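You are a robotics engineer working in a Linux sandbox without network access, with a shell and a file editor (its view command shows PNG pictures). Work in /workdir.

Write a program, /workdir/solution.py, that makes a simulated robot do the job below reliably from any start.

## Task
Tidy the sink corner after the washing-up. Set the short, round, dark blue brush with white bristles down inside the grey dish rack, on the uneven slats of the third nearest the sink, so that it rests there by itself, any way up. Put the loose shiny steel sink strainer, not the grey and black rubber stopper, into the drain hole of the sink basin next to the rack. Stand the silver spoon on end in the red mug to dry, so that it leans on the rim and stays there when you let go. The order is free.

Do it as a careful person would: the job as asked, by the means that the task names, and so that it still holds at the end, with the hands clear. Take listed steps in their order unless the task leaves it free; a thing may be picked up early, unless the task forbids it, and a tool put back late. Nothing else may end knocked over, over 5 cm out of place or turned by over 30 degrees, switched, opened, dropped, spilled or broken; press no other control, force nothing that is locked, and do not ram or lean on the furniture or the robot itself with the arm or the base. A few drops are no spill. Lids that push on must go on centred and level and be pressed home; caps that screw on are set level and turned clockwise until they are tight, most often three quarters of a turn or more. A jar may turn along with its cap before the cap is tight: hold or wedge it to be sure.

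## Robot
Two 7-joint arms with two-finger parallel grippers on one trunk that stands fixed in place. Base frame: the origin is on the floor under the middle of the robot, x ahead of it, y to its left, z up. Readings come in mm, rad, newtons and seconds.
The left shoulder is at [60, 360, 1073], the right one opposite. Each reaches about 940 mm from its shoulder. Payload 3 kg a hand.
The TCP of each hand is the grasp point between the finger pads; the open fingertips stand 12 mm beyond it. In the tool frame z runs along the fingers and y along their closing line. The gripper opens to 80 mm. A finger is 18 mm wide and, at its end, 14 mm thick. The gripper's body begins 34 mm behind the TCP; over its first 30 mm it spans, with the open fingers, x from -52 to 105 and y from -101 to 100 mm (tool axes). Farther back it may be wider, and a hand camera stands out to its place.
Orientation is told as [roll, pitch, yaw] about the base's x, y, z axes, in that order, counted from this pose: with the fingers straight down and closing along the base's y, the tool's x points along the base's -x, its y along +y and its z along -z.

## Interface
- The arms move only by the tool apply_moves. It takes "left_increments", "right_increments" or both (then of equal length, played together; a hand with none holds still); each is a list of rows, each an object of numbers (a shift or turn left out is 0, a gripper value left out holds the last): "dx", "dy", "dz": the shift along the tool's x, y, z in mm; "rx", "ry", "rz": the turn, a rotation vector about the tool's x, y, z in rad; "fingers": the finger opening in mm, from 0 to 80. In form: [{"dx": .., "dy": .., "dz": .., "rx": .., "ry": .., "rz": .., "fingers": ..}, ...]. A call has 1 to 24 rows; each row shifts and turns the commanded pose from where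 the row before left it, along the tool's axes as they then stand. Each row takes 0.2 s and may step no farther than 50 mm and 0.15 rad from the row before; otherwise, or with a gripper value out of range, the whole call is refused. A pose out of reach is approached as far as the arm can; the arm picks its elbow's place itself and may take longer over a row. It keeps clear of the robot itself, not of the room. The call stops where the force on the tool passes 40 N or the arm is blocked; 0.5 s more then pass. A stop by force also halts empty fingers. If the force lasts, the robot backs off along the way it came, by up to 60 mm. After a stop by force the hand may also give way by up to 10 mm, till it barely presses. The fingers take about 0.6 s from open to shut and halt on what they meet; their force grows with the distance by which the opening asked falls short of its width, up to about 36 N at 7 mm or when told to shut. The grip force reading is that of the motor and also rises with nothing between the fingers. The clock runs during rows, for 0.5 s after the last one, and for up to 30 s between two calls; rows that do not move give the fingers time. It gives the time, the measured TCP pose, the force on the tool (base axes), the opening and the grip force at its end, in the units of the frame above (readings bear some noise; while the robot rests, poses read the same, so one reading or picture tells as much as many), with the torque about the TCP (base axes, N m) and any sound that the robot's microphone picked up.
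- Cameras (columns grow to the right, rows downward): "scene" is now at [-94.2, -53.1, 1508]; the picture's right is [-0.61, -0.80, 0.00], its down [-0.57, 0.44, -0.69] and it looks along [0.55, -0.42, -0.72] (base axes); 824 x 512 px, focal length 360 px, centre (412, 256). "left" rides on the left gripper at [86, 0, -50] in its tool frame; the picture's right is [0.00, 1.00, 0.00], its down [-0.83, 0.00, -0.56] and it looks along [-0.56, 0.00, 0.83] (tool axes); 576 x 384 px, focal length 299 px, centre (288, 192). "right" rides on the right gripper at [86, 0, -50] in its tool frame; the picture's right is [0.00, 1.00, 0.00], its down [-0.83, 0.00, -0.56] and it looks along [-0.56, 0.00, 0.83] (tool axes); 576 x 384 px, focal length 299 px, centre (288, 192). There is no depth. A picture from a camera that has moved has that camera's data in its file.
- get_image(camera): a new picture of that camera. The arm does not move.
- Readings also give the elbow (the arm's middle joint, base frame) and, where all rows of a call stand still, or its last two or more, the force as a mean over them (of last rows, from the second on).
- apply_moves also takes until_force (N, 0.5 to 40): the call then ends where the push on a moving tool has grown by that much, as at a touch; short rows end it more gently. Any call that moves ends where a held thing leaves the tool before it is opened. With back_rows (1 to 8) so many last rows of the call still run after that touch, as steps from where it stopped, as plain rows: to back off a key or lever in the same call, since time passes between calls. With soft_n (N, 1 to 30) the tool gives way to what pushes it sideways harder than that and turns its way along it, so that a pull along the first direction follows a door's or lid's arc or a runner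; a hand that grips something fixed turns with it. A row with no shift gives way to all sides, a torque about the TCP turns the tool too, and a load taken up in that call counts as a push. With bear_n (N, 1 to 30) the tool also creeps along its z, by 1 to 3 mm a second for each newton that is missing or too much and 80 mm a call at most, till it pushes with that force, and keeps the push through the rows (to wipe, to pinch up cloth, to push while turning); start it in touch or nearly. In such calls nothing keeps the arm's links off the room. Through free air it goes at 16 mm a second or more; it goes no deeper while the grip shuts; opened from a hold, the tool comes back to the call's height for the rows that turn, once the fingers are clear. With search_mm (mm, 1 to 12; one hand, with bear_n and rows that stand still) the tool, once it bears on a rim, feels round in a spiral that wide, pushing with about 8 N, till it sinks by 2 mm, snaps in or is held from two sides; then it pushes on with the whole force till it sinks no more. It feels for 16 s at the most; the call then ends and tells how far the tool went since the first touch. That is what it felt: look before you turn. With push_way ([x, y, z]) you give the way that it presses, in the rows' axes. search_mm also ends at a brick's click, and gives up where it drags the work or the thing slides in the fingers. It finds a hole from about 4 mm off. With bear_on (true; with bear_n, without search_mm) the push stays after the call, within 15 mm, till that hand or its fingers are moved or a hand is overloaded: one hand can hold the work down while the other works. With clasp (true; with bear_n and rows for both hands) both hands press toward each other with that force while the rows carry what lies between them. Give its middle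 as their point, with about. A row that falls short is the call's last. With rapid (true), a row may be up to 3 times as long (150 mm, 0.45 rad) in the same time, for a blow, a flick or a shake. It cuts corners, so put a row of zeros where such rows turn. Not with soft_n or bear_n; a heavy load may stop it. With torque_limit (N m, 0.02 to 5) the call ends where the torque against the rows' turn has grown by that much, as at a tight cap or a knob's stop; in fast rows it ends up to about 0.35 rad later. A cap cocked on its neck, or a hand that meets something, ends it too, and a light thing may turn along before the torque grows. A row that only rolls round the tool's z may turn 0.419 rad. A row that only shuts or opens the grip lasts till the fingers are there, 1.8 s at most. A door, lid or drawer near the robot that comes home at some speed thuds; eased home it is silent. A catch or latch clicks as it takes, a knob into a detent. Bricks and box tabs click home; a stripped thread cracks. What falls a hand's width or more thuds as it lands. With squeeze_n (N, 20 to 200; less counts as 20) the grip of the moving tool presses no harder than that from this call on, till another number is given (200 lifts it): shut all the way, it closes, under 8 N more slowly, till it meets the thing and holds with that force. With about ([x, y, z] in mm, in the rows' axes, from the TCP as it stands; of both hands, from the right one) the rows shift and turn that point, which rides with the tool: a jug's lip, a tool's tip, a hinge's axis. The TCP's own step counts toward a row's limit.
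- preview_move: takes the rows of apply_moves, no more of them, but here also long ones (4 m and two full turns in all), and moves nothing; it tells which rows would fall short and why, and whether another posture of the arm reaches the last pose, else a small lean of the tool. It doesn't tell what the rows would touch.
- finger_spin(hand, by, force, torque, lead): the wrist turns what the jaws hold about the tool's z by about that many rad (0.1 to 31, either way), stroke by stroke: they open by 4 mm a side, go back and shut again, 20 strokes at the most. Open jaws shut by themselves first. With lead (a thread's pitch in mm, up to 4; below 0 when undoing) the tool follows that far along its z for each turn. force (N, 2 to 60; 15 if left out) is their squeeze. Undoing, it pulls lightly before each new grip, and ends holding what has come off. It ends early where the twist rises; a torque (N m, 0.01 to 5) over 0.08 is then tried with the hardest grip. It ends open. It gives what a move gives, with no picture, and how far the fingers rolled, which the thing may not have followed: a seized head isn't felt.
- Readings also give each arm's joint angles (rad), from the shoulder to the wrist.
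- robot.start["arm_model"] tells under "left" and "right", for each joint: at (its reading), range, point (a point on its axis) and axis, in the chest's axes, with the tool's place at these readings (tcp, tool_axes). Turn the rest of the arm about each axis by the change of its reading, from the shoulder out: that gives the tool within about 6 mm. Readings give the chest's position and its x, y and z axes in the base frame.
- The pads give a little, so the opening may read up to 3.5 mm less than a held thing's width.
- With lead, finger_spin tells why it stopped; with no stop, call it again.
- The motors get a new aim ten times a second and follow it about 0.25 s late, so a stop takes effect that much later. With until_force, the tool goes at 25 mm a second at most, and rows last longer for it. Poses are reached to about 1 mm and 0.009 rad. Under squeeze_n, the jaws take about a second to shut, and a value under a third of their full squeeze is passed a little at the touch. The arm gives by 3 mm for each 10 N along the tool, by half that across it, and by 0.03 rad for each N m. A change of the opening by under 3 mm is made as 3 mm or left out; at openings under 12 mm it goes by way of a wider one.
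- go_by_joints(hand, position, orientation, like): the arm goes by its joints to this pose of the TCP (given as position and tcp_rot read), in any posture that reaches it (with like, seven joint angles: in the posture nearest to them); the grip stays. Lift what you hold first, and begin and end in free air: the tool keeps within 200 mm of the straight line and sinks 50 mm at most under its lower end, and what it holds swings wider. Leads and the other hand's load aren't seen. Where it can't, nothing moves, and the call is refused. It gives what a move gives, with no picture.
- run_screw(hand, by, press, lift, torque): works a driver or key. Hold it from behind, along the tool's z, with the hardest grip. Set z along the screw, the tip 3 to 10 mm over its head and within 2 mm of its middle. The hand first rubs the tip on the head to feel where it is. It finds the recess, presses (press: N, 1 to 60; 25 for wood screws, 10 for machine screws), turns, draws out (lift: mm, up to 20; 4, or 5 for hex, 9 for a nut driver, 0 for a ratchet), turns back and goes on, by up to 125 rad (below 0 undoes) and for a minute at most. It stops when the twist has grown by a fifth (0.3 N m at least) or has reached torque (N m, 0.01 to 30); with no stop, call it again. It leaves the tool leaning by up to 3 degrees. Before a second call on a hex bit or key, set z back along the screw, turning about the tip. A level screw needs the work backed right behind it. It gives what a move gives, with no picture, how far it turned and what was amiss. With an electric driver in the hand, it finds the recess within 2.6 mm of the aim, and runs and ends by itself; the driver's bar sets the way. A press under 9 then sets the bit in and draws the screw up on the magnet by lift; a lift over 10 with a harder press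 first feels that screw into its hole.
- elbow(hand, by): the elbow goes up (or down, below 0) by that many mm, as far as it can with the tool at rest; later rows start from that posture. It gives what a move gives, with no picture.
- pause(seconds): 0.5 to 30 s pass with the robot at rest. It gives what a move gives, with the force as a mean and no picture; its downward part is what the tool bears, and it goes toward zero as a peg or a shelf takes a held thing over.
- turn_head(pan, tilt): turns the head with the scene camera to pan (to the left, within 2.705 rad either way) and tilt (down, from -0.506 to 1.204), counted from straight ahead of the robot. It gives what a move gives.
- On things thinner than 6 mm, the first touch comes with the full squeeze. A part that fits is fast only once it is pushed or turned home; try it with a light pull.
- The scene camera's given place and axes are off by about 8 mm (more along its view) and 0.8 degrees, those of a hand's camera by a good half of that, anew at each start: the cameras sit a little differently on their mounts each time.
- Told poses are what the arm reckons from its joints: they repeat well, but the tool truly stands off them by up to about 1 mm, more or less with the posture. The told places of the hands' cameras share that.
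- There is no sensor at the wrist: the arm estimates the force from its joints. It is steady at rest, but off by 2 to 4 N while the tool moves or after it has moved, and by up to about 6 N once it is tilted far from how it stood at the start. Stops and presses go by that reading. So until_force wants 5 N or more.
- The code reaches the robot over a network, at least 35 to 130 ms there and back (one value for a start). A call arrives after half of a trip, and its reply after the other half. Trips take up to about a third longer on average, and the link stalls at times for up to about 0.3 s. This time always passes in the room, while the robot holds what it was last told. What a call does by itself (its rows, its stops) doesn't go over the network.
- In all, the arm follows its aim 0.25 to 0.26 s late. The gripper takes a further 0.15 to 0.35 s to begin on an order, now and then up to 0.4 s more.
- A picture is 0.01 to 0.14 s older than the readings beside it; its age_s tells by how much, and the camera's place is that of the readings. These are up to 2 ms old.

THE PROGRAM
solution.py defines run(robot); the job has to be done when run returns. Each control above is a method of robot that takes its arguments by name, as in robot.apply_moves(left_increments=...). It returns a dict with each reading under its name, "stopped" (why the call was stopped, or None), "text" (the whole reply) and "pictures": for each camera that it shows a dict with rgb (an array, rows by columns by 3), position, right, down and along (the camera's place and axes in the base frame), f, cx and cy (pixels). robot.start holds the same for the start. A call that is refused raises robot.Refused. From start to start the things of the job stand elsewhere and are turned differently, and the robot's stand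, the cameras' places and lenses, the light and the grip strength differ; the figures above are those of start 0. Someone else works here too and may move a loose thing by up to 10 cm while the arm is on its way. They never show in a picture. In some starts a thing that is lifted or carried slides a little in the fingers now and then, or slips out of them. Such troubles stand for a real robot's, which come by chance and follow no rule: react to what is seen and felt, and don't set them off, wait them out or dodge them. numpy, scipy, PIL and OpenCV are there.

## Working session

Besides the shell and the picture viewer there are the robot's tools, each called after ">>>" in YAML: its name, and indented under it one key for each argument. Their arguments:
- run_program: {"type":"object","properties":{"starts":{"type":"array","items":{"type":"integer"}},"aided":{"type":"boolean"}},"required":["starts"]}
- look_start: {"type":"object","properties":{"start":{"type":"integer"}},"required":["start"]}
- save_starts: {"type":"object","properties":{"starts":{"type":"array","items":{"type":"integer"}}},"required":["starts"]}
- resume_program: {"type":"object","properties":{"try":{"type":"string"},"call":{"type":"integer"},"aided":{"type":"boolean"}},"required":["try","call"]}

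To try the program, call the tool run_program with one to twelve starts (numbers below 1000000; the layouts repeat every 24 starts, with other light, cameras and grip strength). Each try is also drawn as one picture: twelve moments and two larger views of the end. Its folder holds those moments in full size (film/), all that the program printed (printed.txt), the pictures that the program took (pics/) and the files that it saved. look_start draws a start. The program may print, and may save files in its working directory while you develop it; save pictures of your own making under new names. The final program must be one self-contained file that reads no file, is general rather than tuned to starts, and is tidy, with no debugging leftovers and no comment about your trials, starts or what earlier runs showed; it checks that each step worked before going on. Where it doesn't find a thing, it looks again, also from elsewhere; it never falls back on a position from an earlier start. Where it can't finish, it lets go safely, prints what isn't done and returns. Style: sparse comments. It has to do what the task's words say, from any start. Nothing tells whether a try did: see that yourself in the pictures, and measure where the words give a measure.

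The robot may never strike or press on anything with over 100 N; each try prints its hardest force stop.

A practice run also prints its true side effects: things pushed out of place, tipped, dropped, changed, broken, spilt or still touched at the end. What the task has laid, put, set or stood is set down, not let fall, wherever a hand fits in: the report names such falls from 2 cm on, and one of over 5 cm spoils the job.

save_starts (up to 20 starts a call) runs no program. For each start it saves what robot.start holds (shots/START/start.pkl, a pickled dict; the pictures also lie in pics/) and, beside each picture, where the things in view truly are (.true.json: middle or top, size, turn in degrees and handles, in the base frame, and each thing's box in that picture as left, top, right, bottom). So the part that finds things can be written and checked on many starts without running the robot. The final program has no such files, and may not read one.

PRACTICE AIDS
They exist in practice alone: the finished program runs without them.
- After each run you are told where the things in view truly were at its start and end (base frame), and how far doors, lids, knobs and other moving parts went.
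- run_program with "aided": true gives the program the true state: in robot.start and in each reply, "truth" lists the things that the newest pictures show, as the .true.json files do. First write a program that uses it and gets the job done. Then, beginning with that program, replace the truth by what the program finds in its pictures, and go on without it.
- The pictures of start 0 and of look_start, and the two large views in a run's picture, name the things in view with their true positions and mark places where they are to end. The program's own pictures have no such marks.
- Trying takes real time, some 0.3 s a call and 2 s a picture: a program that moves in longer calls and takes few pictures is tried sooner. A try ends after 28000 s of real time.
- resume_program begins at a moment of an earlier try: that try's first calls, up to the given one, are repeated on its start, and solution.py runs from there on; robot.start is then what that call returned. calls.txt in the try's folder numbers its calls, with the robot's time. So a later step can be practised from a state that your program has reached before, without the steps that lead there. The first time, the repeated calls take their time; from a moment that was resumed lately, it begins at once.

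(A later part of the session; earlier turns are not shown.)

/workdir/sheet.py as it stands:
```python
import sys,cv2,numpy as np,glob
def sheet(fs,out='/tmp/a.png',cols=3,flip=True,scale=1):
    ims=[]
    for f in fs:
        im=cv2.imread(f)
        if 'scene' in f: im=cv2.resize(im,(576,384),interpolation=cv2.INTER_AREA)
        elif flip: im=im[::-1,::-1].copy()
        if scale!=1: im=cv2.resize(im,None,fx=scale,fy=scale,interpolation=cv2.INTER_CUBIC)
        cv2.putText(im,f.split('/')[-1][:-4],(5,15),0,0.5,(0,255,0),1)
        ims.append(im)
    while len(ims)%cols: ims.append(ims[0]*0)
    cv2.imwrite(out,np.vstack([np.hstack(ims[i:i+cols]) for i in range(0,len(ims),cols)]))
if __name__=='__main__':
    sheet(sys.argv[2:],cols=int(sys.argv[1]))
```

```bash
cd /workdir && sed -n 1,53p src/c_job.py; sed -n 122,290p src/c_job.py; sed -n 140,200p src/things.py
```

```text
# ---------------------------------------------------------------- grasps and set-downs

def chain(p, rot, first, second, lengths):
    """Poses that back away from p, by two lengths along first and two more along second."""
    a, b, c, d = lengths
    steps = [0 * first, a * first, b * first, b * first + c * second, b * first + (c + d) * second]
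    return np.stack([p + step for step in steps], 1), np.repeat(rot[:, None], 5, 1)


ESCAPE = [(-1, 1), (-1, 1), (-0.5, 1)]


def brush_grasp(body, arm, brush):
    """Across the waist, from whatever side is free."""
    axis = brush.rot[:, 2]
    top = across(UP + [1e-3, 0, 0], axis)

    def build(x):
        roll, lean, flip, skew, lift = x.T[:5]
        back = apply(turn(axis, roll), top)
        closing = np.cross(axis, back)
        along = -apply(turn(closing, lean), back)
        rot = turn(back, skew) @ square(along, closing * np.sign(flip)[:, None])
        short = np.maximum(29 + 19 * np.abs(np.sin(np.radians(lean))) - 34 * np.cos(np.radians(lean)), -1.5)
        p = brush.at - 11 * axis + back * np.minimum(short, 6)[:, None]
        first = across(-rot[:, :, 2] + UP * lift[:, None], rot[:, :, 1])
        slant = angle(along, -UP) if abs(axis[2]) > 0.7 else lean
        cost = (slant / 18) ** 2 + (skew / 6) ** 2 + (np.clip(short, 0, 6) / 3) ** 2
        return *chain(p, rot, first, unit(first + x[:, 5:]), (15, 45, 25, 25)), cost

    span, lean = (180, 75) if abs(axis[2]) > 0.7 else (55, 50)
    bounds = [(-span, span), (-lean, lean), (-1, 1), (-12, 12), (0, 1), *ESCAPE]
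    return body.choose(arm, bounds, build, BRUSH.opening, ignore=[BRUSH], touch=9, effort=10)


def brush_set_down(body, arm, held):
    """On its side in the middle of the third of the rack nearest the sink."""
    level = aim(held.rot[:, 2], [0, -1, 0])

    def build(x):
        yaw, roll, dx, dy = x.T
        rot = turn(UP, yaw) @ turn([0, 1, 0], roll) @ level
        middle = body.room.rack + np.stack([dx, dy - 98, 0 * dx + SLATS_Z + 29.5], 1)
        cost = (np.sin(np.radians(yaw)) / 0.35) ** 2 + (dx / 60) ** 2 + (dy / 10) ** 2
        cost += (angle(rot[:, :, 2], -UP) / 20) ** 2
        return *chain(middle - apply(rot, held.at), rot, UP, UP, (30, 55, 25, 25)), cost

    bounds = [(-180, 180), (-180, 180), (-80, 60), (-15, 15)]
    return body.choose(arm, bounds, build, BRUSH.opening, touch=5, effort=9)


    return body.choose(arm, bounds, build, 70, touch=8, effort=14, margin=10)


def on_handle(spoon, floor, x, flip):
    """The hand at a place on the lying spoon's handle, tilted and rolled; also how far short the pads' middle stays."""
    place, tilt, roll = x.T
    ahead = unit(flat(spoon.rot[..., 0]))
    side = apply(turn(ahead, roll), np.cross(UP, ahead))
    along = apply(turn(side, -tilt), np.cross(side, ahead))
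    rot = square(along, side * flip)
    handle = spoon.at + apply(spoon.rot, on_spoon(place))
    short = (floor + 1 + np.abs(rot[:, 2]) @ [9, SPOON.opening / 2 + 10, 12] - handle[:, 2]) / -along[:, 2]
    return handle - along * short[:, None], rot, short - 7 * np.abs(np.tan(np.radians(tilt)))


SPOON_HOLD = np.array([-32.0, 32.0, 0.0])


def spoon_grasp(body, arm, spoon, flip):
    """By the edges of the handle, with the fingers pointing toward the bowl."""
    def build(x):
        p, rot, short = on_handle(spoon, body.room.support(spoon.at), x, flip)
        cost = (((x - SPOON_HOLD) / (6, 9, 4)) ** 2).sum(1) + (np.maximum(short - 6, 0) / 1.2) ** 2
        cost += 8 * (rot[:, :, 0] @ spoon.rot[:, 0] < 0)  # the camera should see the bowl
        return *chain(p, rot, UP, UP, (15, 50, 30, 30)), cost

    bounds = [(-42, -18), (0, 42), (-12, 12)]
    return body.choose(arm, bounds, build, SPOON.opening, ignore=[SPOON], touch=9, effort=7, margin=8)


def leeway(room, spoon):
    """The level room beside points along the lying spoon."""
    line = spoon.at[..., None, :] + flat(spoon.rot[..., None, :, 0]) * np.linspace(-92, 92, 7)[:, None]
    free = np.minimum(room.gap(line + 35 * UP, [SPOON]), np.minimum(room.over_top(line), room.off_towel(line)))
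    return free - 10 * np.abs(room.support(line) - room.support(spoon.at)[..., None])


def cramp(room, spoon):
    """Cost of how little room the lying spoon and the best hold on it have."""
    hand, axes, _ = on_handle(spoon, room.support(spoon.at), SPOON_HOLD + 0 * spoon.at, -1)
    space = room.gap(hand[:, None] + HAND_BALLS[:, :3] @ axes.swapaxes(1, 2), [SPOON]) - HAND_BALLS[:, 3]
    return (np.maximum(30 - leeway(room, spoon).min(1), 0) / 10) ** 2 + (np.maximum(22 - space.min(1), 0) / 4) ** 2


def spoon_slide(body, arm, spoon):
    """The shut fingertips on the spoon's bowl, and the stroke that slides it into the open."""
    room, bowl = body.room, spoon.at + spoon.rot @ BOWL
    wanted = np.minimum(leeway(room, spoon), 32)

    def build(x):
        dx, dy, spin, delay, yaw, lean = x.T
        rot = turn(UP, yaw) @ turn([0, 1, 0], lean) @ TOOL_DOWN
        p = bowl - 12 * rot[:, :, 2] + 9 * rot[:, :, 0] * np.tanh(6 * rot[:, 2, :1])
        points, rots = chain(p, rot, UP, UP, (18, 50, 30, 30))
        cost = (np.hypot(dx, dy) / 120) ** 2 + (spin / 90) ** 2 + (lean / 15) ** 2
        for share in (0.25, 0.5, 0.75, 1):
            at, turned = bowl + share * x[:, :2] @ np.eye(2, 3), turn(UP, spin * share ** 2 ** delay)
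            moved = Pose(at + turned @ (spoon.at - bowl), turned @ spoon.rot)
            cost += (np.maximum(wanted - leeway(room, moved), 0).max(1) / 6) ** 2
            points = np.concatenate([(at + apply(turned, p - bowl))[:, None], points], 1)
            rots = np.concatenate([(turned @ rot)[:, None], rots], 1)
        return points, rots, cost + cramp(room, moved)

    bounds = [(-160, 160), (-220, 220), (-110, 110), (-1, 2), (-180, 180), (-35, 35)]
    plan = body.choose(arm, bounds, build, 0, ignore=[SPOON], touch=9, effort=12, margin=10)
    return plan and (plan._replace(poses=plan.poses[4:]), plan.poses[3::-1])


def off_the_handle(p, rot):
    """The hand's way out from the standing spoon: back, then up."""
    return [p - back * rot[..., 2] + up * UP for back, up in ((22, 0), (45, 0), (45, 35), (45, 70))]


def spoon_set_down(body, arm, held, mug):
    """Bowl down at one side of the mug's floor, the handle just short of the rim across from it."""
    def build(x):
        yaw, spin, lean = x.T
        out, up = heading(yaw), heading(yaw, lean)
        rot = standing(up, -out, spin) @ held.rot.T
        tip = flat(mug.at) - 14 * out + UP * (MUG_FLOOR_Z + 1)
        p = tip - apply(rot, held.at + held.rot @ SPOON.tip)
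        cost = ((lean - 22) / 5) ** 2 + (np.sin(np.radians(spin)) / 0.6) ** 2 + (spin / 130) ** 2
        cost += (np.maximum(70 - body.room.over_top(p), 0) / 30) ** 2
        way_in = chain(p, rot, unit(UP + 0.16 * out), UP, (25, 70, 35, 30))[0]
        points = np.concatenate([np.stack(off_the_handle(p, rot)[::-1], 1), way_in], 1)
        return points, np.repeat(rot[:, None], 9, 1), cost

    plan = body.choose(arm, [(-180, 180), (-180, 180), (10, 22)], build, SPOON.opening, effort=8)
    return plan and plan._replace(poses=plan.poses[4:])


def standing(up, toward, spin):
    """The spoon's axes with its handle along up and its hollow turned by spin from toward."""
    face = apply(turn(up, spin), across(toward, up))
    return np.stack([-up, np.cross(up, face), face], -1)


def spoon_in_mug(pictures, mug):
    """The best fit of the spoon leaning on the mug's rim, scored to compare with one of it lying."""
    yaw, spin, lean, out = np.array(list(itertools.product(
        range(0, 360, 6), range(0, 360, 90), (14, 19, 24, 29, 34, 38), (30, 34, 38, 42)))).T
    up = heading(yaw, lean)
    rim = mug.at + 47.5 * UP + heading(yaw) * out[:, None]
    poses = rim + up * (93 - 88 / up[:, 2:]), standing(up, -heading(yaw), spin)
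    vessel, opening = mug.at + np.vstack([ring(42, 49), ring(42, -47)]), mug.at + ring(33, 47.5)
    pictures = [picture.past(vessel, opening) for picture in pictures]
    fit = search(SPOON_OUTLINE, pictures, *poses, (3, 3, 3, 20, 5, 5), 2.5, 0.7, 8)[0]
    return fit._replace(score=1.25 * fit.score)
```

```bash
cd /workdir && P=runs/060_start1062/pics; ls $P/*.png | sed 's/.*\///' | tail -95 | tr '\n' ' '; python sheet.py 3 $P/265_right.png $P/268_right.png $P/274_right.png $P/279_right.png $P/296_right.png $P/298_right.png $P/301_right.png $P/318_right.png $P/320_right.png $P/336_right.png $P/353_right.png $P/355_right.png
```

```text
166_right.png 170_right.png 174_right.png 180_right.png 182_right.png 188_right.png 191_right.png 193_right.png 201_right.png 204_right.png 211_right.png 213_right.png 218_right.png 223_right.png 225_right.png 235_right.png 238_right.png 245_right.png 247_right.png 249_right.png 251_right.png 259_scene.png 265_right.png 268_right.png 274_right.png 279_right.png 282_right.png 285_right.png 287_right.png 291_scene.png 296_right.png 298_right.png 301_right.png 304_right.png 307_right.png 309_right.png 313_scene.png 318_right.png 320_right.png 336_right.png 338_right.png 342_right.png 344_right.png 348_scene.png 353_right.png 355_right.png 361_right.png 370_right.png 372_right.png 375_right.png 377_right.png 381_scene.png 386_right.png 388_right.png 394_right.png 402_right.png 405_right.png 410_right.png 414_right.png 418_right.png 420_right.png 423_right.png 426_right.png 429_right.png 432_right.png 434_right.png 438_right.png 440_right.png 443_right.png 447_right.png 450_right.png 452_right.png 454_right.png 456_right.png 459_right.png 462_right.png 466_right.png 469_right.png 472_right.png 475_right.png 478_right.png 482_right.png 488_right.png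 493_right.png 499_right.png 504_right.png 506_right.png 508_right.png 510_right.png 514_right.png 517_right.png 522_right.png 529_right.png 537_right.png 539_right.png 
```

View /tmp/a.png

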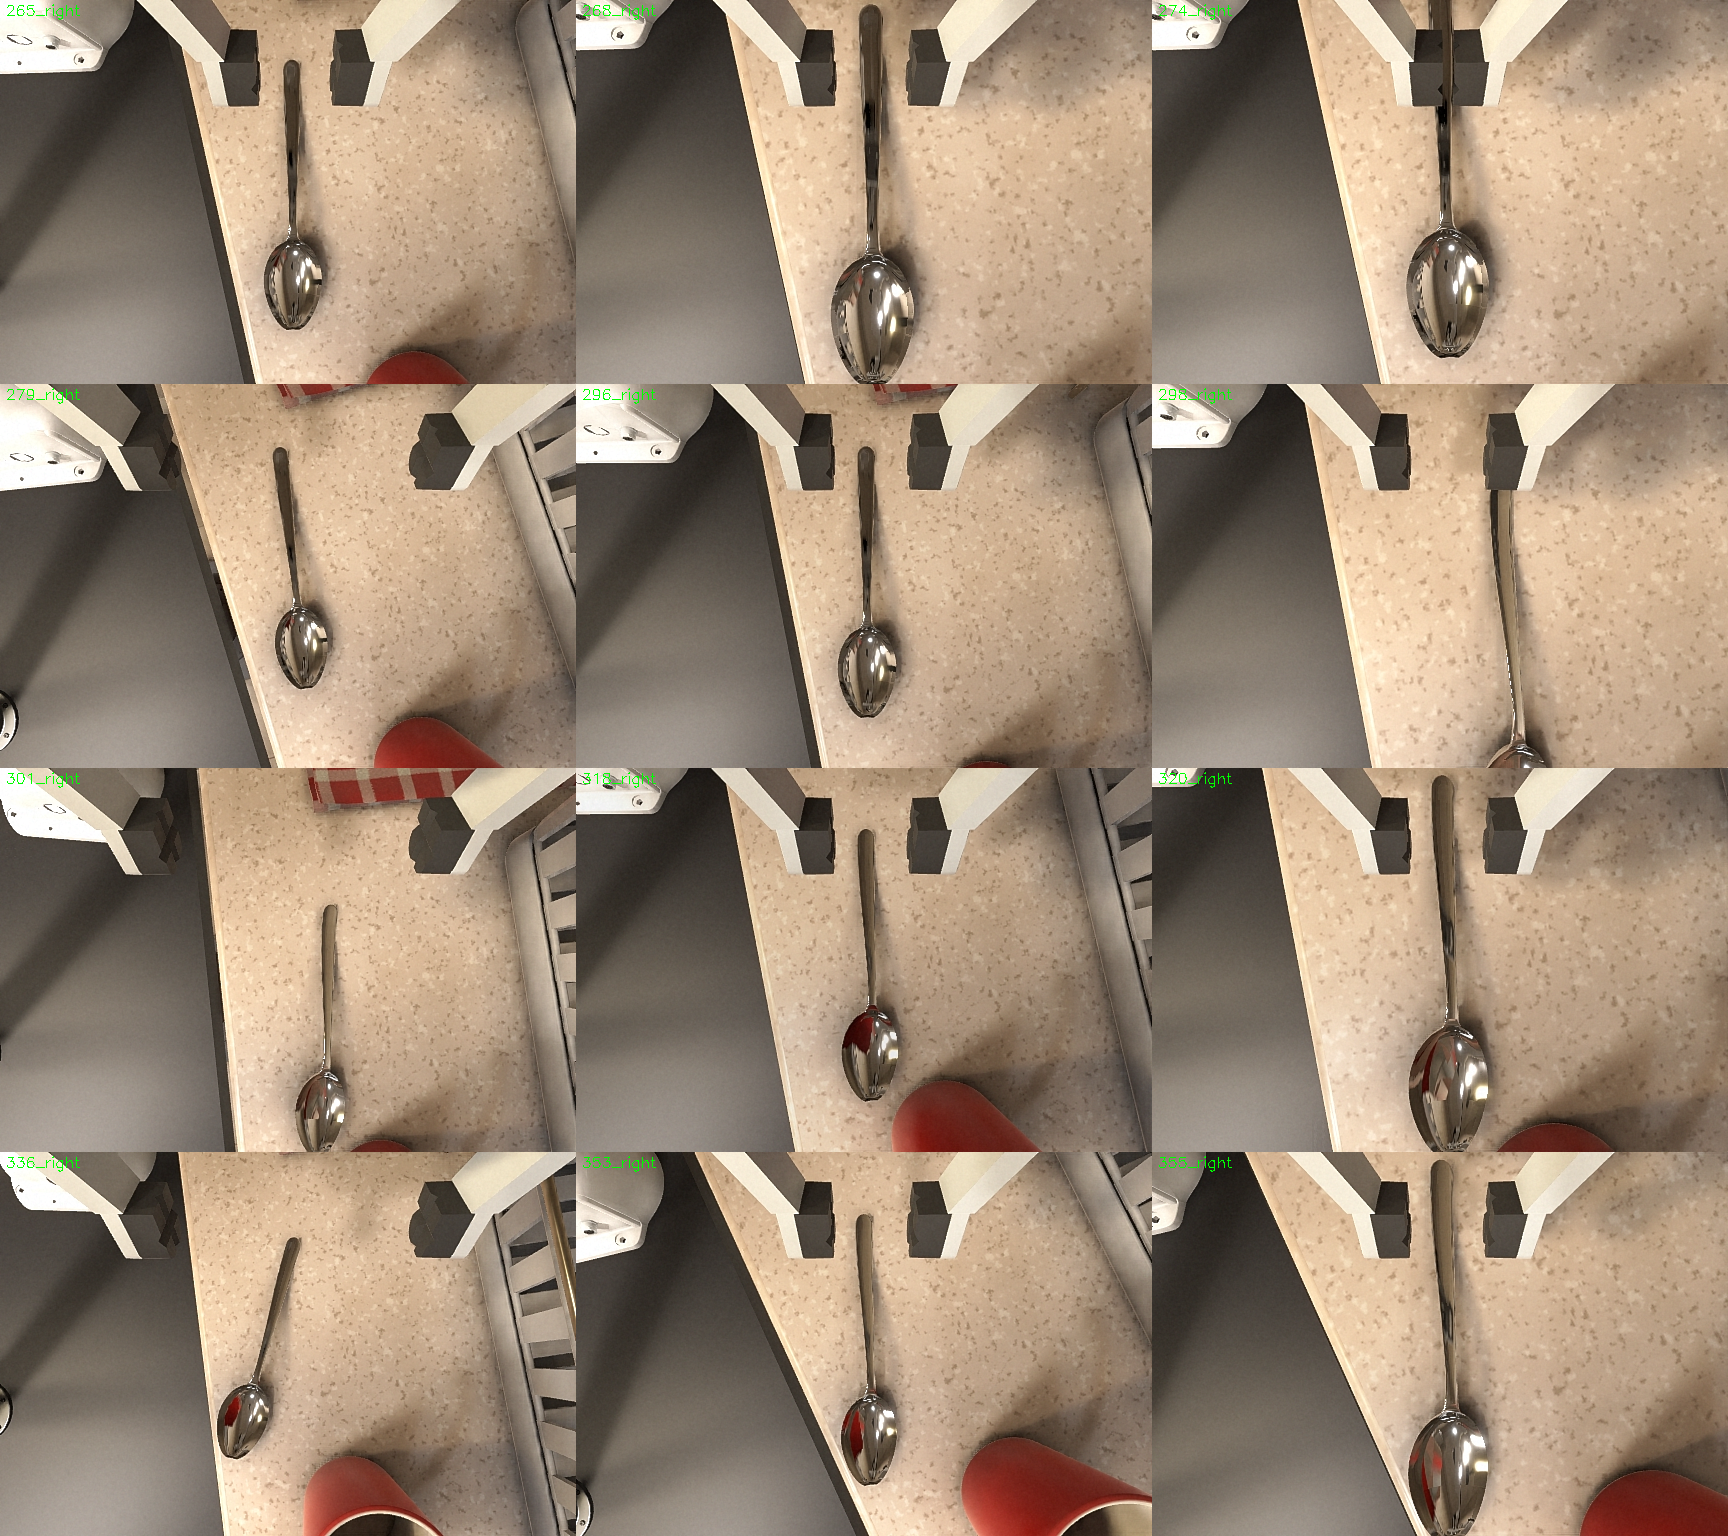

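```bash
cd /workdir && P=runs/060_start1062/pics; python sheet.py 3 $P/361_right.png $P/370_right.png $P/386_right.png $P/388_right.png $P/394_right.png $P/402_right.png $P/405_right.png $P/410_right.png $P/414_right.png
```

```text
(no output)
```

View /tmp/a.png

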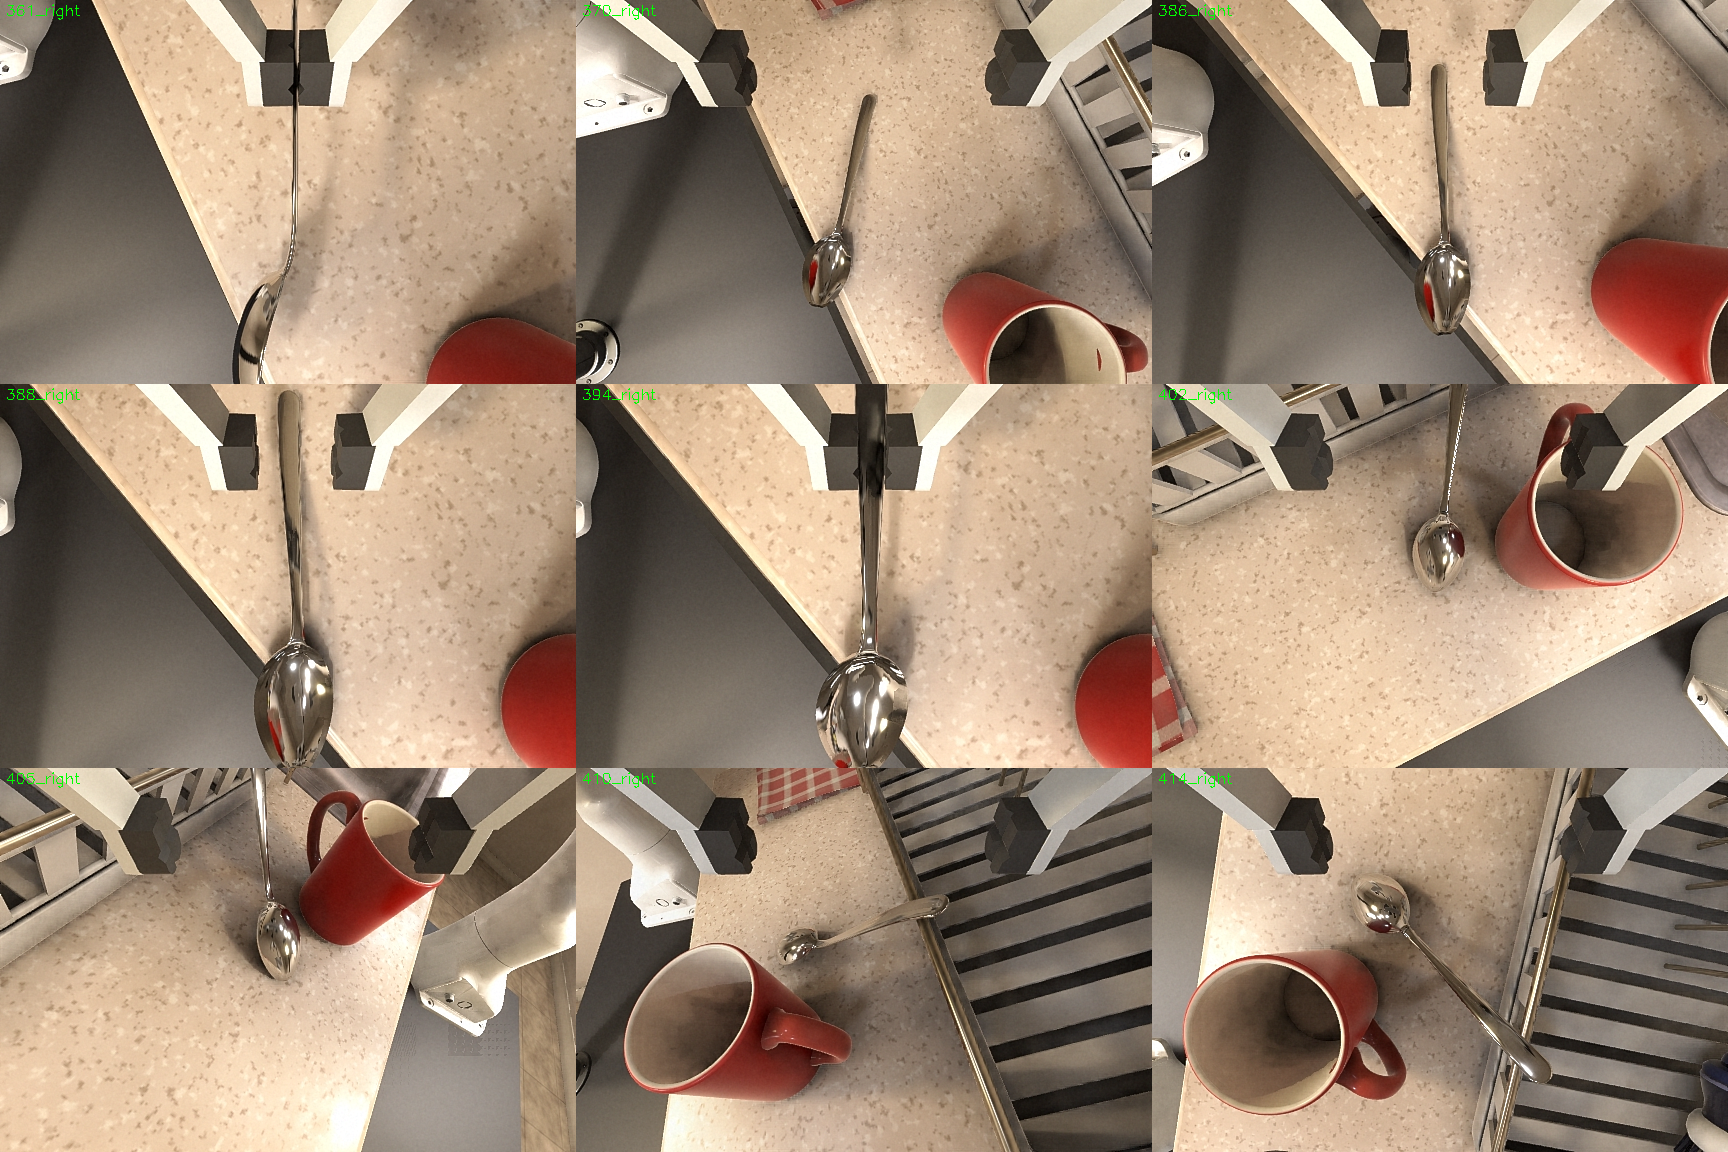

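```bash
cd /workdir && cat src/b_vision.py
```

```text
# ---------------------------------------------------------------- pictures

Pose = namedtuple("Pose", "at rot")
Fit = namedtuple("Fit", "at rot score")


def blur(image, sigma):
    return cv2.GaussianBlur(image, (0, 0), sigma)


def sample(image, uv):
    uv = (uv - 0.5).astype(np.float32)
    return cv2.remap(image, uv, None, cv2.INTER_LINEAR, borderValue=0)


class Picture:
    """A picture with its camera, and the edges and tints that models are matched to."""

    def __init__(self, data, mount=np.zeros(6), fingers=()):
        self.data, self.fingers = data, fingers
        self.told = Rotation.from_matrix(np.array([data["right"], data["down"], data["along"]]).T).as_matrix()
        self.centre = np.array([data["cx"], data["cy"]], np.float32)
        self.f = float(data["f"])
        self.fields = {}
        self.mount(mount)

    def mount(self, offset):
        """Correct the camera's place by a shift (mm) and a turn (mrad) in its own axes."""
        self.eye = self.data["position"] + self.told @ offset[:3]
        self.axes = self.told @ Rotation.from_rotvec(offset[3:6] / 1000).as_matrix()

    def project(self, points):
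        local = (points - self.eye) @ self.axes
        return self.centre + self.f * local[..., :2] / np.maximum(local[..., 2:], 1)

    def shows(self, points, border=8):
        return (np.abs(self.project(points) - self.centre) < self.centre - border).all(-1)

    def on_level(self, uv, z):
        rays = np.c_[(uv - self.centre) / self.f, np.ones(len(uv))] @ self.axes.T
        return self.eye + rays * (z - self.eye[2]) / rays[:, 2:]

    def hull(self, points):
        """1 within the convex outline of the points."""
        mask = np.zeros(np.shape(self.data["rgb"])[:2], np.float32)
        return cv2.fillConvexPoly(mask, cv2.convexHull(np.int32(self.project(points))), 1)[..., None]

    def free(self):
        """1 where the robot's own fingers are not in the way."""
        mask = np.ones((*np.shape(self.data["rgb"])[:2], 1), np.float32)
        for corners in self.fingers:
            mask *= 1 - self.hull(corners)
        return mask

    def past(self, vessel, opening):
        """The picture with a vessel blanked out, save for what shows through its opening."""
        rest = Picture(self.data)
        rest.eye, rest.axes = self.eye, self.axes
        rest.free = self.free * np.maximum(1 - self.hull(vessel), self.hull(opening))
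        return rest

    def logs(self):
        rgb = np.asarray(self.data["rgb"], np.float32)
        return np.log(blur(rgb, 0.7) + 0.12 * rgb.mean())

    def edges(self):
        """Each pixel's edge as the cosine and sine of twice its direction, times its clearness."""
        gx, gy = (cv2.Scharr(self.logs, -1, *order) / 32 for order in ((1, 0), (0, 1)))
        double = np.dstack([(gx * gx - gy * gy).mean(2), (2 * gx * gy).mean(2)])
        power = np.linalg.norm(double, axis=2)
        size = np.sqrt(power)
        clear = size / (cv2.dilate(size, np.ones((3, 3))) + max(1.5 * np.median(size), 0.012))
        return double * (clear ** 2 / (power + 1e-9))[..., None] * self.free

    def tints(self):
        """How blue, how red, how light and how unlike its surroundings each pixel is."""
        r, g, b = np.moveaxis(self.logs, 2, 0)
        light = self.logs.mean(2)
        blue = b - np.maximum(r, g)
        red = r - np.maximum(g, b)
        usual = cv2.medianBlur(np.uint8(self.logs * 42), 71) / np.float32(42)
        odd = cv2.dilate(np.abs(self.logs - usual).max(2), np.ones((3, 3)))
        return np.dstack([np.clip((blue - np.median(blue) - 0.2) / 0.2, 0, 1),
                          np.clip((red - 0.45) / 0.35, 0, 1),
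                          np.tanh((light - cv2.blur(light, (81, 81))) / 0.5),
                          np.clip((odd - 0.08) / 0.2, 0, 1)]) * self.free

    def field(self, reach):
        """Edges and tints, spread so that they are felt from about reach pixels away."""
        level = int(np.clip(np.round(2 * np.log2(reach / 0.6)), 0, 9))
        if level not in self.fields:
            sigma = 0.6 * 2 ** (level / 2)
            edges = blur(self.edges, sigma) - 0.9 * blur(self.edges, 2 * sigma + 3)
            edges *= np.float32(np.hypot(1.2, sigma) * 1.7)
            size = np.linalg.norm(edges, axis=2, keepdims=True) + 1e-6
            self.fields[level] = edges * np.tanh(size) / size, blur(self.tints, sigma / 2)
        return self.fields[level]


def finger_corners(p, rot, width):
    """Corners of the convex pieces that cover the two fingers."""
    tip, bend, root = (10, 0.5, 16.5, 12.5), (11, 0.5, 21, -13), (15, 12, 42, -42)
    pieces = [np.array([(sx * x, width / 2 + y - 1, z) for x, *ys, z in piece for sx in (1, -1) for y in ys])
              for piece in ((tip, bend), (bend, root))]
    return [p + (piece * [1, side, 1]) @ rot.T for piece in pieces for side in (1, -1)]


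def mount_offset(pictures, middle):
    """A hand camera's offset on its mount, from the speckles of the counter seen from several sides."""
    scale, half, patch, slack = 0.8, 190, 20, 26
    steps = np.arange(-half, half, scale)
    grid = np.dstack([*np.meshgrid(middle[0] + steps, middle[1] + steps, indexing="ij"),
                      np.full((len(steps),) * 2, COUNTER_Z)])
    maps = []
    for picture in pictures:
        grey = sample(picture.logs.mean(2), picture.project(grid))
        maps.append((np.clip(blur(grey, 1) - blur(grey, 5), -0.08, 0.08), picture.shows(grid, 30)))
    pairs = []
    spots = list(itertools.product(range(patch + slack, len(steps) - patch - slack, 22), repeat=2))
    for a, b in itertools.combinations(range(len(pictures)), 2):
        found = []
        for i, j in spots:
            if not (maps[a][1][i, j] and maps[b][1][i, j]):
                continue
            window, piece = (maps[k][0][i - n:i + n + 1, j - n:j + n + 1] for k, n in ((b, patch + slack), (a, patch)))
            match = cv2.matchTemplate(window, piece, cv2.TM_CCOEFF_NORMED)
            u, v = np.unravel_index(match.argmax(), match.shape)
            rivals = match.copy()
            rivals[max(u - 4, 0):u + 5, max(v - 4, 0):v + 5] = 0
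            if match[u, v] > max(0.5, rivals.max() / 0.7) and 0 < min(u, v) and max(u, v) < 2 * slack:
                fine = [(lo - hi) / (2 * (lo - 2 * mid + hi))
                        for lo, mid, hi in (match[u - 1:u + 2, v], match[u, v - 1:v + 2])]
                shift = np.array([u - slack + fine[0], v - slack + fine[1], 0]) * scale
                found.append((pictures[a].project(grid[i, j]), pictures[b].project(grid[i, j] + shift)))
        if len(found) > 3:
            pairs.append((pictures[a], pictures[b], np.array(found)))
    if len(pairs) < 3:
        return None

    play = np.array([[4.5, 4.5, 8, 8, 8, 8]] + [[0.5, 0.5, 0.5, 1.5, 1.5, 1.5]] * len(pictures))

    def misses(x, soft):
        offsets = x.reshape(-1, 6) * play
        for picture, own in zip(pictures, offsets[1:]):
            picture.mount(offsets[0] + own)
        apart = np.concatenate([b.project(a.on_level(uv[:, 0], COUNTER_Z)) - uv[:, 1] for a, b, uv in pairs]).ravel()
        return np.r_[x, np.sign(apart) * np.sqrt(np.log1p((apart / soft) ** 2))]

    rough = least_squares(misses, np.zeros(play.size), args=(3,))
    fine = least_squares(misses, rough.x, args=(0.4,))
    doubt = np.sqrt(np.diag(np.linalg.inv(fine.jac.T @ fine.jac)))[:3] * play[0, :3]
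    return fine.x[:6] * play[0] if doubt.max() < 2 and np.median(np.abs(fine.fun)) < 0.5 else None


# ---------------------------------------------------------------- shapes

BLUE, RED, LIGHT, ODD = np.eye(4)
Look = namedtuple("Look", "points tangents weights spots tints")


def trace(points, step, weight=1.0):
    """Points along a line of corners, with their directions and weights."""
    points = np.array(points, float)
    run = np.r_[0, np.cumsum(np.linalg.norm(np.diff(points, axis=0), axis=1))]
    n = max(round(run[-1] / step), 1)
    at = (np.arange(n) + 0.5) * run[-1] / n
    ahead, middle, behind = (np.stack([np.interp(at + d, run, c) for c in points.T], 1) for d in (1, 0, -1))
    return middle, unit(ahead - behind), np.full(n, weight)


def ring(radius, z):
    return heading(np.linspace(0, 360, 73)) * radius + UP * z


def frame(x0, x1, y0, y1, z, rounding):
    corners = [(x1 - rounding, y1 - rounding), (x0 + rounding, y1 - rounding),
               (x0 + rounding, y0 + rounding), (x1 - rounding, y0 + rounding)]
    line = np.vstack([[x, y, z] + rounding * heading(90 * k + np.linspace(0, 90, 7))
                      for k, (x, y) in enumerate(corners)])
    return np.vstack([line, line[0]])


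class Outline:
    """A shape whose edges are the same from every side."""

    def __init__(self, traces, spots=(), tints=()):
        points, tangents, weights = map(np.concatenate, zip(*traces))
        self.look = Look(points, tangents, weights / weights.sum(),
                         np.reshape(spots, (-1, 3)), np.reshape(tints, (-1, 4)) / max(len(spots), 1))

    def seen(self, eye, at, rot, alike):
        yield np.arange(len(at)), rot, self.look


class Turned:
    """A shape turned about z; its profile lists radius, height, crease and the tint up to the next point."""

    def __init__(self, profile, step, colour):
        self.rh = np.array([p[:2] for p in profile], float)
        self.creases = [p[2] for p in profile]
        self.tints = [p[3] if len(p) > 3 else None for p in profile]
        self.step, self.colour = step, colour
        self.solid = np.zeros((800, 320), np.uint8)
        cv2.fillPoly(self.solid, [np.int32(self.rh * 4 + [0, 400])], 1)

    def visible(self, points, normals, eye):
        path = (points + 0.6 * normals)[:, None] + unit(eye - points)[:, None] * np.geomspace(1, 130, 70)[:, None]
        cells = np.stack([np.hypot(path[..., 0], path[..., 1]), path[..., 2]], -1) * 4 + [0, 400]
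        return ~sample(self.solid, cells).any(1)

    @functools.cache
    def look(self, polar, distance):
        """The creases, outlines and tinted spots that show from an eye in the x-z plane."""
        eye = heading(0, polar) * distance
        runs = np.diff(self.rh, axis=0)
        outward = unit(runs[:, ::-1] * [1, -1])
        edges, spots = [], []
        for k, (r, h) in enumerate(self.rh[1:-1], 1):
            points, tangents, _ = trace(ring(r, h), self.step)
            before, after = (unit(flat(points)) * nr + UP * nh for nr, nh in outward[k - 1:k + 1])
            outline = dot(before, eye - points) * dot(after, eye - points) < 0
            edges.append((points, tangents, np.maximum(self.creases[k], outline), unit(before + after)))
        for k, (nr, nh) in enumerate(outward):
            (r0, h0), (r1, h1) = self.rh[k:k + 2]
            graze = (nr * r0 + nh * (h0 - eye[2])) / (nr * eye[0] + 1e-9)
            for side in (1, -1) if abs(graze) < 1 and nr > 0 else ():
                out = np.array([graze, side * np.sqrt(1 - graze ** 2), 0])
                length = np.linalg.norm(runs[k])
                points, tangents, weights = trace([out * r0 + UP * h0, out * r1 + UP * h1], self.step)
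                edges.append((points, tangents, weights * length / len(points) / self.step,
                              np.tile(out * nr + UP * nh, (len(points), 1))))
            if self.tints[k] is not None:
                for r, h in trace(self.rh[k:k + 2], 2 * self.step)[0]:
                    points = trace(ring(r, h), 2 * self.step)[0]
                    normals = unit(flat(points)) * nr + UP * nh
                    facing = dot(normals, unit(eye - points))
                    shown = (facing > 0.15) & self.visible(points, normals, eye)
                    tints = np.outer(facing[shown], self.tints[k]) * min(np.linalg.norm(runs[k]), 9)
                    spots.append((points[shown], tints))
        points, tangents, weights, normals = map(np.concatenate, zip(*edges))
        weights = weights * np.linalg.norm(np.cross(tangents, unit(eye - points)), axis=1)
        shown = self.visible(points, normals, eye) & (weights > 0)
        places, tints = map(np.concatenate, zip(*spots))
        return Look(points[shown], tangents[shown], weights[shown] / weights[shown].sum(),
                    places, tints * self.colour / (np.abs(tints).sum() + 20))

    def seen(self, eye, at, rot, alike):
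        axis, toward = rot[:, :, 2], eye - at
        near = across(toward + 1e-3, axis)
        facing = np.stack([near, np.cross(axis, near), axis], -1)
        coarse = 3 if alike else 10
        keys = np.round(angle(toward, axis) / coarse) * coarse * 100
        keys += np.round(4 * np.log(np.maximum(np.linalg.norm(toward, axis=1), 70)))
        for key in keys[:1] if alike else np.unique(keys):
            group = np.arange(len(at)) if alike else np.flatnonzero(keys == key)
            yield group, facing[group], self.look(key // 100, np.exp(key % 100 / 4))


def match(shape, pictures, at, rot, reach, thin=1, alike=False):
    """How well each pose of a shape agrees with the pictures, to within reach mm."""
    score, in_view = np.zeros((2, len(at)))
    for picture in pictures:
        shown = np.flatnonzero(picture.shows(at, -100))
        if not len(shown):
            continue
        depth = np.median((at[shown] - picture.eye) @ picture.axes[:, 2])
        edges, tints = picture.field(reach * picture.f / max(depth, 50))
        for part in np.array_split(shown, len(shown) // 20000 + 1):
            for group, facing, look in shape.seen(picture.eye, at[part], rot[part], alike):
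                group = part[group]
                turned = (picture.axes.T @ facing).astype(np.float32).swapaxes(0, 1)
                origin = ((at[group] - picture.eye) @ picture.axes).astype(np.float32).T[:, :, None]

                def pixels(points):
                    x, y, z = turned @ points.T.astype(np.float32) + origin
                    z = np.maximum(z, 1)
                    return x / z, y / z, np.stack([x / z, y / z], -1) * picture.f + picture.centre

                x, y, uv = pixels(look.points[::thin])
                tx, ty, tz = turned @ look.tangents[::thin].T.astype(np.float32)
                du, dv = tx - x * tz, ty - y * tz
                edge = sample(edges, uv)
                agree = (edge[..., 0] * (dv * dv - du * du) - edge[..., 1] * 2 * du * dv) / (du * du + dv * dv + 1e-6)
                total = agree @ look.weights[::thin]
                if len(look.spots):
                    tint = sample(tints, pixels(look.spots[::thin])[2])
                    total += np.einsum("nmk,mk->n", tint, look.tints[::thin])
                score[group] += total * thin
                in_view[group] += sample(picture.free, uv) @ look.weights[::thin] * thin
    return score / np.maximum(in_view, 0.35 if len(pictures) == 1 else 1.4)


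def displaced(pose, x, pivot):
    """Poses shifted and turned about a pivot, all in a pose's own axes, in mm and degrees."""
    turned = pose.rot @ Rotation.from_rotvec(x[:, 3:], degrees=True).as_matrix()
    return pose.at + x[:, :3] @ pose.rot.T + (pose.rot - turned) @ pivot, turned


def refine(shape, pictures, pose, play, reaches, pivot=(0, 0, 0)):
    """Climb from a pose to the best fit within about that play."""
    mean, root = np.zeros(6), np.eye(6)
    for reach in np.repeat(reaches, 4):
        x = mean + rng.normal(size=(110, 6)) @ root.T
        x[0] = mean
        score = match(shape, pictures, *displaced(pose, x * play, pivot), reach, alike=True) - 0.002 * dot(x, x)
        best = x[np.argsort(-score)[:12]]
        root = np.linalg.cholesky(0.4 * root @ root.T + 0.05 * (best - mean).T @ (best - mean))
        mean = best.mean(0)
    at, rot = displaced(pose, mean[None] * play, pivot)
    return Fit(at[0], rot[0], match(shape, pictures, at, rot, reaches[-1], alike=True)[0])


def shortlist(shape, pictures, at, rot, count, reach=4):
    """The best of many poses, no two alike."""
    keep = np.argsort(-match(shape, pictures, at, rot, reach * 1.3, thin=5))[:max(len(at) // 25, 1500)]
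    at, rot = at[keep], rot[keep]
    score = match(shape, pictures, at, rot, reach)
    found = []
    while len(found) < count and np.isfinite(score.max()):
        i = score.argmax()
        found.append(Pose(at[i], rot[i]))
        apart = np.linalg.norm(at - at[i], axis=1) / reach
        score[apart < 10] *= 0.85
        score[(apart < 3) & (np.abs(rot - rot[i]).max((1, 2)) < 0.5)] = -np.inf
    return found


def search(shape, pictures, at, rot, play, reach=3.5, finest=0.5, count=5):
    """The best fits that many poses lead to, the best one first."""
    reaches = np.geomspace(reach, finest, 4)
    fits = [refine(shape, pictures, pose, play, reaches) for pose in shortlist(shape, pictures, at, rot, count, reach)]
    return sorted(fits, key=lambda fit: -fit.score)


def spread_out(middle, half, step):
    xs, ys = (np.arange(-h, h + 1, step) for h in np.broadcast_to(half, 2))
    return middle + np.array([(x, y, 0) for x in xs for y in ys], float)


def each_with_each(places, rots):
    return np.repeat(places, len(rots), 0), np.tile(rots, (len(places), 1, 1))
```

```bash
cd /workdir && sed -n 1,215p src/a_motion.py
```

```text
"""Tidy the sink corner: brush into the rack, strainer into the drain, spoon into the mug."""
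import contextlib
import functools
import itertools
from collections import namedtuple
from dataclasses import dataclass

import cv2
import numpy as np
from scipy.ndimage import minimum_filter
from scipy.optimize import least_squares, minimize
from scipy.spatial.transform import Rotation

UP = np.array([0.0, 0.0, 1.0])
TOOL_DOWN = np.diag([-1.0, 1.0, -1.0])
CAMERA_AT = np.array([86.0, 0.0, -50.0])
CAMERA_ALONG = np.array([-0.56, 0.0, 0.83])

# Heights of the kitchen's surfaces in mm.
COUNTER_Z = 910.0
DECK_Z = 914.0
MAT_Z = 929.0
SLATS_Z = 941.0
BASIN_Z = 757.0
DRAIN_Z = 745.0
MUG_FLOOR_Z = 917.0

LIFT = 12.0  # a thing is raised this far before the hand draws back

rng = np.random.default_rng(1)


class Trouble(Exception):
    """A step did not go as planned."""


class NotFound(Trouble):
    """A thing was seen nowhere."""


class OutOfSight(Trouble):
    """No hand can bring its camera to look at a place."""


MISHAPS = (Trouble, ValueError, cv2.error)


# ---------------------------------------------------------------- geometry

def unit(v):
    v = np.asarray(v, float)
    return v / np.maximum(np.linalg.norm(v, axis=-1, keepdims=True), 1e-9)


def dot(a, b):
    return np.sum(a * b, axis=-1)


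def flat(v):
    return np.asarray(v, float) * [1, 1, 0]


def angle(a, b):
    return np.degrees(np.arccos(np.clip(dot(unit(a), unit(b)), -1, 1)))


def heading(yaw, tilt=90.0):
    """Unit vector that leans from the vertical by tilt toward yaw (degrees)."""
    yaw, tilt = np.broadcast_arrays(np.radians(yaw), np.radians(tilt))
    return np.stack([np.sin(tilt) * np.cos(yaw), np.sin(tilt) * np.sin(yaw), np.cos(tilt)], -1)


def turn(axis, degrees):
    vector = unit(axis) * np.radians(degrees)[..., None]
    return Rotation.from_rotvec(vector.reshape(-1, 3)).as_matrix().reshape(*vector.shape, 3)


def apply(matrix, v):
    return np.einsum("...ij,...j->...i", matrix, v)


def across(v, axis):
    """Unit vector along the part of v that is square to axis."""
    return unit(v - dot(v, axis)[..., None] * axis)


def square(z, y):
    """Axes with that y, and with z as nearly as it allows."""
    z = across(z, y)
    return np.stack([np.cross(y, z), y, z], -1)


def aim(a, b):
    """Smallest rotation that takes direction a to direction b."""
    return turn(np.cross(a, b) + [1e-9, 0, 0], angle(a, b))


def box_gap(points, low, high, rounding=0.0):
    low, high = np.array(low, np.float32), np.array(high, np.float32)
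    d = [np.abs(c - (a + b) / 2) - ((b - a) / 2 - rounding) for c, a, b in zip(points, low, high)]
    outside = np.sqrt(sum(np.maximum(c, 0) ** 2 for c in d))
    return outside + np.minimum(np.maximum(np.maximum(d[0], d[1]), d[2]), 0) - rounding


def rod_gap(points, a, b, radius):
    a = np.array(a, np.float32)
    d = np.array(b, np.float32) - a
    rel = [c - o for c, o in zip(points, a)]
    t = np.clip(sum(c * k for c, k in zip(rel, d)) / max(float(d @ d), 1e-6), 0, 1)
    return np.sqrt(sum((c - t * k) ** 2 for c, k in zip(rel, d))) - radius


def drum_gap(points, middle, axis, radius, half_length):
    rel = [c - np.float32(o) for c, o in zip(points, middle)]
    along = np.abs(sum(c * np.float32(k) for c, k in zip(rel, axis)))
    side = np.sqrt(np.maximum(sum(c * c for c in rel) - along ** 2, 0)) - radius
    end = along - half_length
    return np.hypot(np.maximum(side, 0), np.maximum(end, 0)) + np.minimum(np.maximum(side, end), 0)


class Room:
    """Obstacles; the fixed ones are measured from the middle of the drain."""

    def __init__(self, drain):
        self.drain = flat(drain)
        self.rack = self.drain + [105, 461, 0]
        self.things = {}

    def tap(self):
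        foot, out = self.drain + [243, -189, 0], heading(135)
        arc = [foot + out * 112 * (1 - np.cos(t)) + UP * (1224 + 112 * np.sin(t))
               for t in np.linspace(0, 2.95, 7)]
        line = [foot + UP * 925, foot + UP * 1060] + arc + [foot + out * 246 + UP * (1108 - LIFT)]
        return list(zip(line, line[1:], [25] + [15] * 7 + [19]))

    def gap(self, points, ignore=()):
        """Distance from each point to the nearest obstacle."""
        world = np.moveaxis(points, -1, 0).astype(np.float32)
        p = [c - np.float32(o) for c, o in zip(world, self.drain)]
        hollow = -box_gap(p, (-194, -174, BASIN_Z), (182, 188, 2000), 50)
        above = p[2] - np.where(p[1] < 255, DECK_Z, COUNTER_Z).astype(np.float32)
        gaps = [np.where(hollow > 0, np.hypot(hollow, np.maximum(above, 0)), np.maximum(hollow, above)),
                343 - p[0],
                box_gap(p, (145, -520, 905), (310, 115, 922)),
                box_gap(p, (175, -520, 905), (305, 102, MAT_Z)),
                box_gap(p, (120, -700, 900), (345, -220, 1020)),
                box_gap(p, (-300, -2000, 900), (345, -650, 1160))]
        r = [c - np.float32(o) for c, o in zip(world, self.rack)]
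        inside = box_gap(r, (-150, -160, SLATS_Z), (146, 165, 2000))
        gaps += [np.maximum(box_gap(r, (-168, -195, 900), (170, 225, 1008)), -inside),
                 box_gap(r, (-58, -5, 900), (70, 170, 985)),
                 box_gap(r, (-135, -224, 998), (150, -190, 1016)),
                 box_gap(r, (160, -200, 900), (240, -40, 1048))]
        gaps += [rod_gap(world, *rod) for rod in self.tap()]
        gaps += [drum_gap(world, *drum) for name, drums in self.things.items() if name not in ignore
                 for drum in drums]
        return functools.reduce(np.minimum, gaps)

    def support(self, points):
        """Height of the surface that a thing rests on at each point."""
        x, y = np.moveaxis(points - self.drain, -1, 0)[:2]
        u, v = np.moveaxis(points - self.rack, -1, 0)[:2]
        return np.select([(x > 145) & (x < 310) & (y > -520) & (y < 115),
                          (x > -200) & (x < 190) & (np.abs(y) < 190),
                          (np.abs(u) < 160) & (np.abs(v) < 180),
                          (x > -242) & (x < 290) & (y < 250)],
                         [MAT_Z, BASIN_Z, SLATS_Z, DECK_Z], COUNTER_Z)

    def over_top(self, points):
        """How far inside the counter's edges each point is."""
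        p = points - self.drain
        return np.minimum(np.minimum(p[..., 0] + 294, 875 - p[..., 1]), p[..., 1] + 240)

    def off_towel(self, points):
        return box_gap(np.moveaxis(points - self.drain, -1, 0), (-204, 680, 0), (48, 864, 2000))


# ---------------------------------------------------------------- arms

HAND_BALLS = np.array(
    [(0, y, -52, 19) for y in np.linspace(-82, 82, 9)]
    + [(0, y, -88, 22) for y in np.linspace(-76, 76, 6)]
    + [(x, y, -43, 10) for x in (-8, 8) for y in (-90, 90)]
    + [(88, 0, -66, 21), (55, 0, -84, 13), (-39, 0, -57, 20), (-39, 0, -72, 20),
       (0, -72, -124, 24), (0, 72, -124, 24), (0, 0, -126, 48), (0, 0, -165, 52),
       (0, 0, -207, 54), (0, 0, -252, 56)], float)
FINGER_BALLS = np.array([(-4, 7, 4, 7), (4, 7, 4, 7), (0, 8, -7, 9), (0, 17, -24, 10)], float)
FOREARM_BALLS = [(330, 0, 62), (280, 0, 62), (235, 0, 62), (195, 15, 60), (160, 35, 56),
                 (120, 58, 50), (80, 70, 52), (40, 78, 54), (0, 80, 56), (0, 0, 58)]


class Arm:
    """Kinematics of one arm and a cover of balls round it, for many postures at once."""

    def __init__(self, start, side):
        model = start["arm_model"][side]
        chest, axes = np.array(start["chest position"]), np.array(start["chest axes"])
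        self.side = side
        self.zero = np.array(model["at"])
        self.low, self.high = np.array(model["range"]).T
        self.low[[0, 2]], self.high[[0, 2]] = -2.1, 2.1
        self.points = np.array(model["point"]) @ axes + chest
        self.axes = unit(np.array(model["axis"]) @ axes)
        self.tcp = np.array(model["tcp"]) @ axes + chest
        self.rot = Rotation.from_matrix((np.array(model["tool_axes"]) @ axes).T).as_matrix()
        self.skew = np.cross(np.eye(3), self.axes[:, None])
        self.shoulder, _, upper, elbow, wrist = self.points[:5]
        back = self.axes[4] * np.sign(self.axes[4] @ (elbow - wrist))
        inward = self.axes[5] * (1 if side == "right" else -1)
        balls = [(2, self.shoulder + (upper - self.shoulder) * k, 66) for k in (0.55, 0.8)]
        balls += [(3, elbow + self.axes[3] * k, 66) for k in (-45, 45)]
        balls += [(4, wrist + back * a + inward * b, r) for a, b, r in FOREARM_BALLS]
        balls += [(5, (wrist + self.tcp - 215 * self.rot[:, 2]) / 2, 58)]
        self.links, self.centres, self.radii = map(np.array, zip(*balls))
        self.load = np.zeros((0, 4))
```

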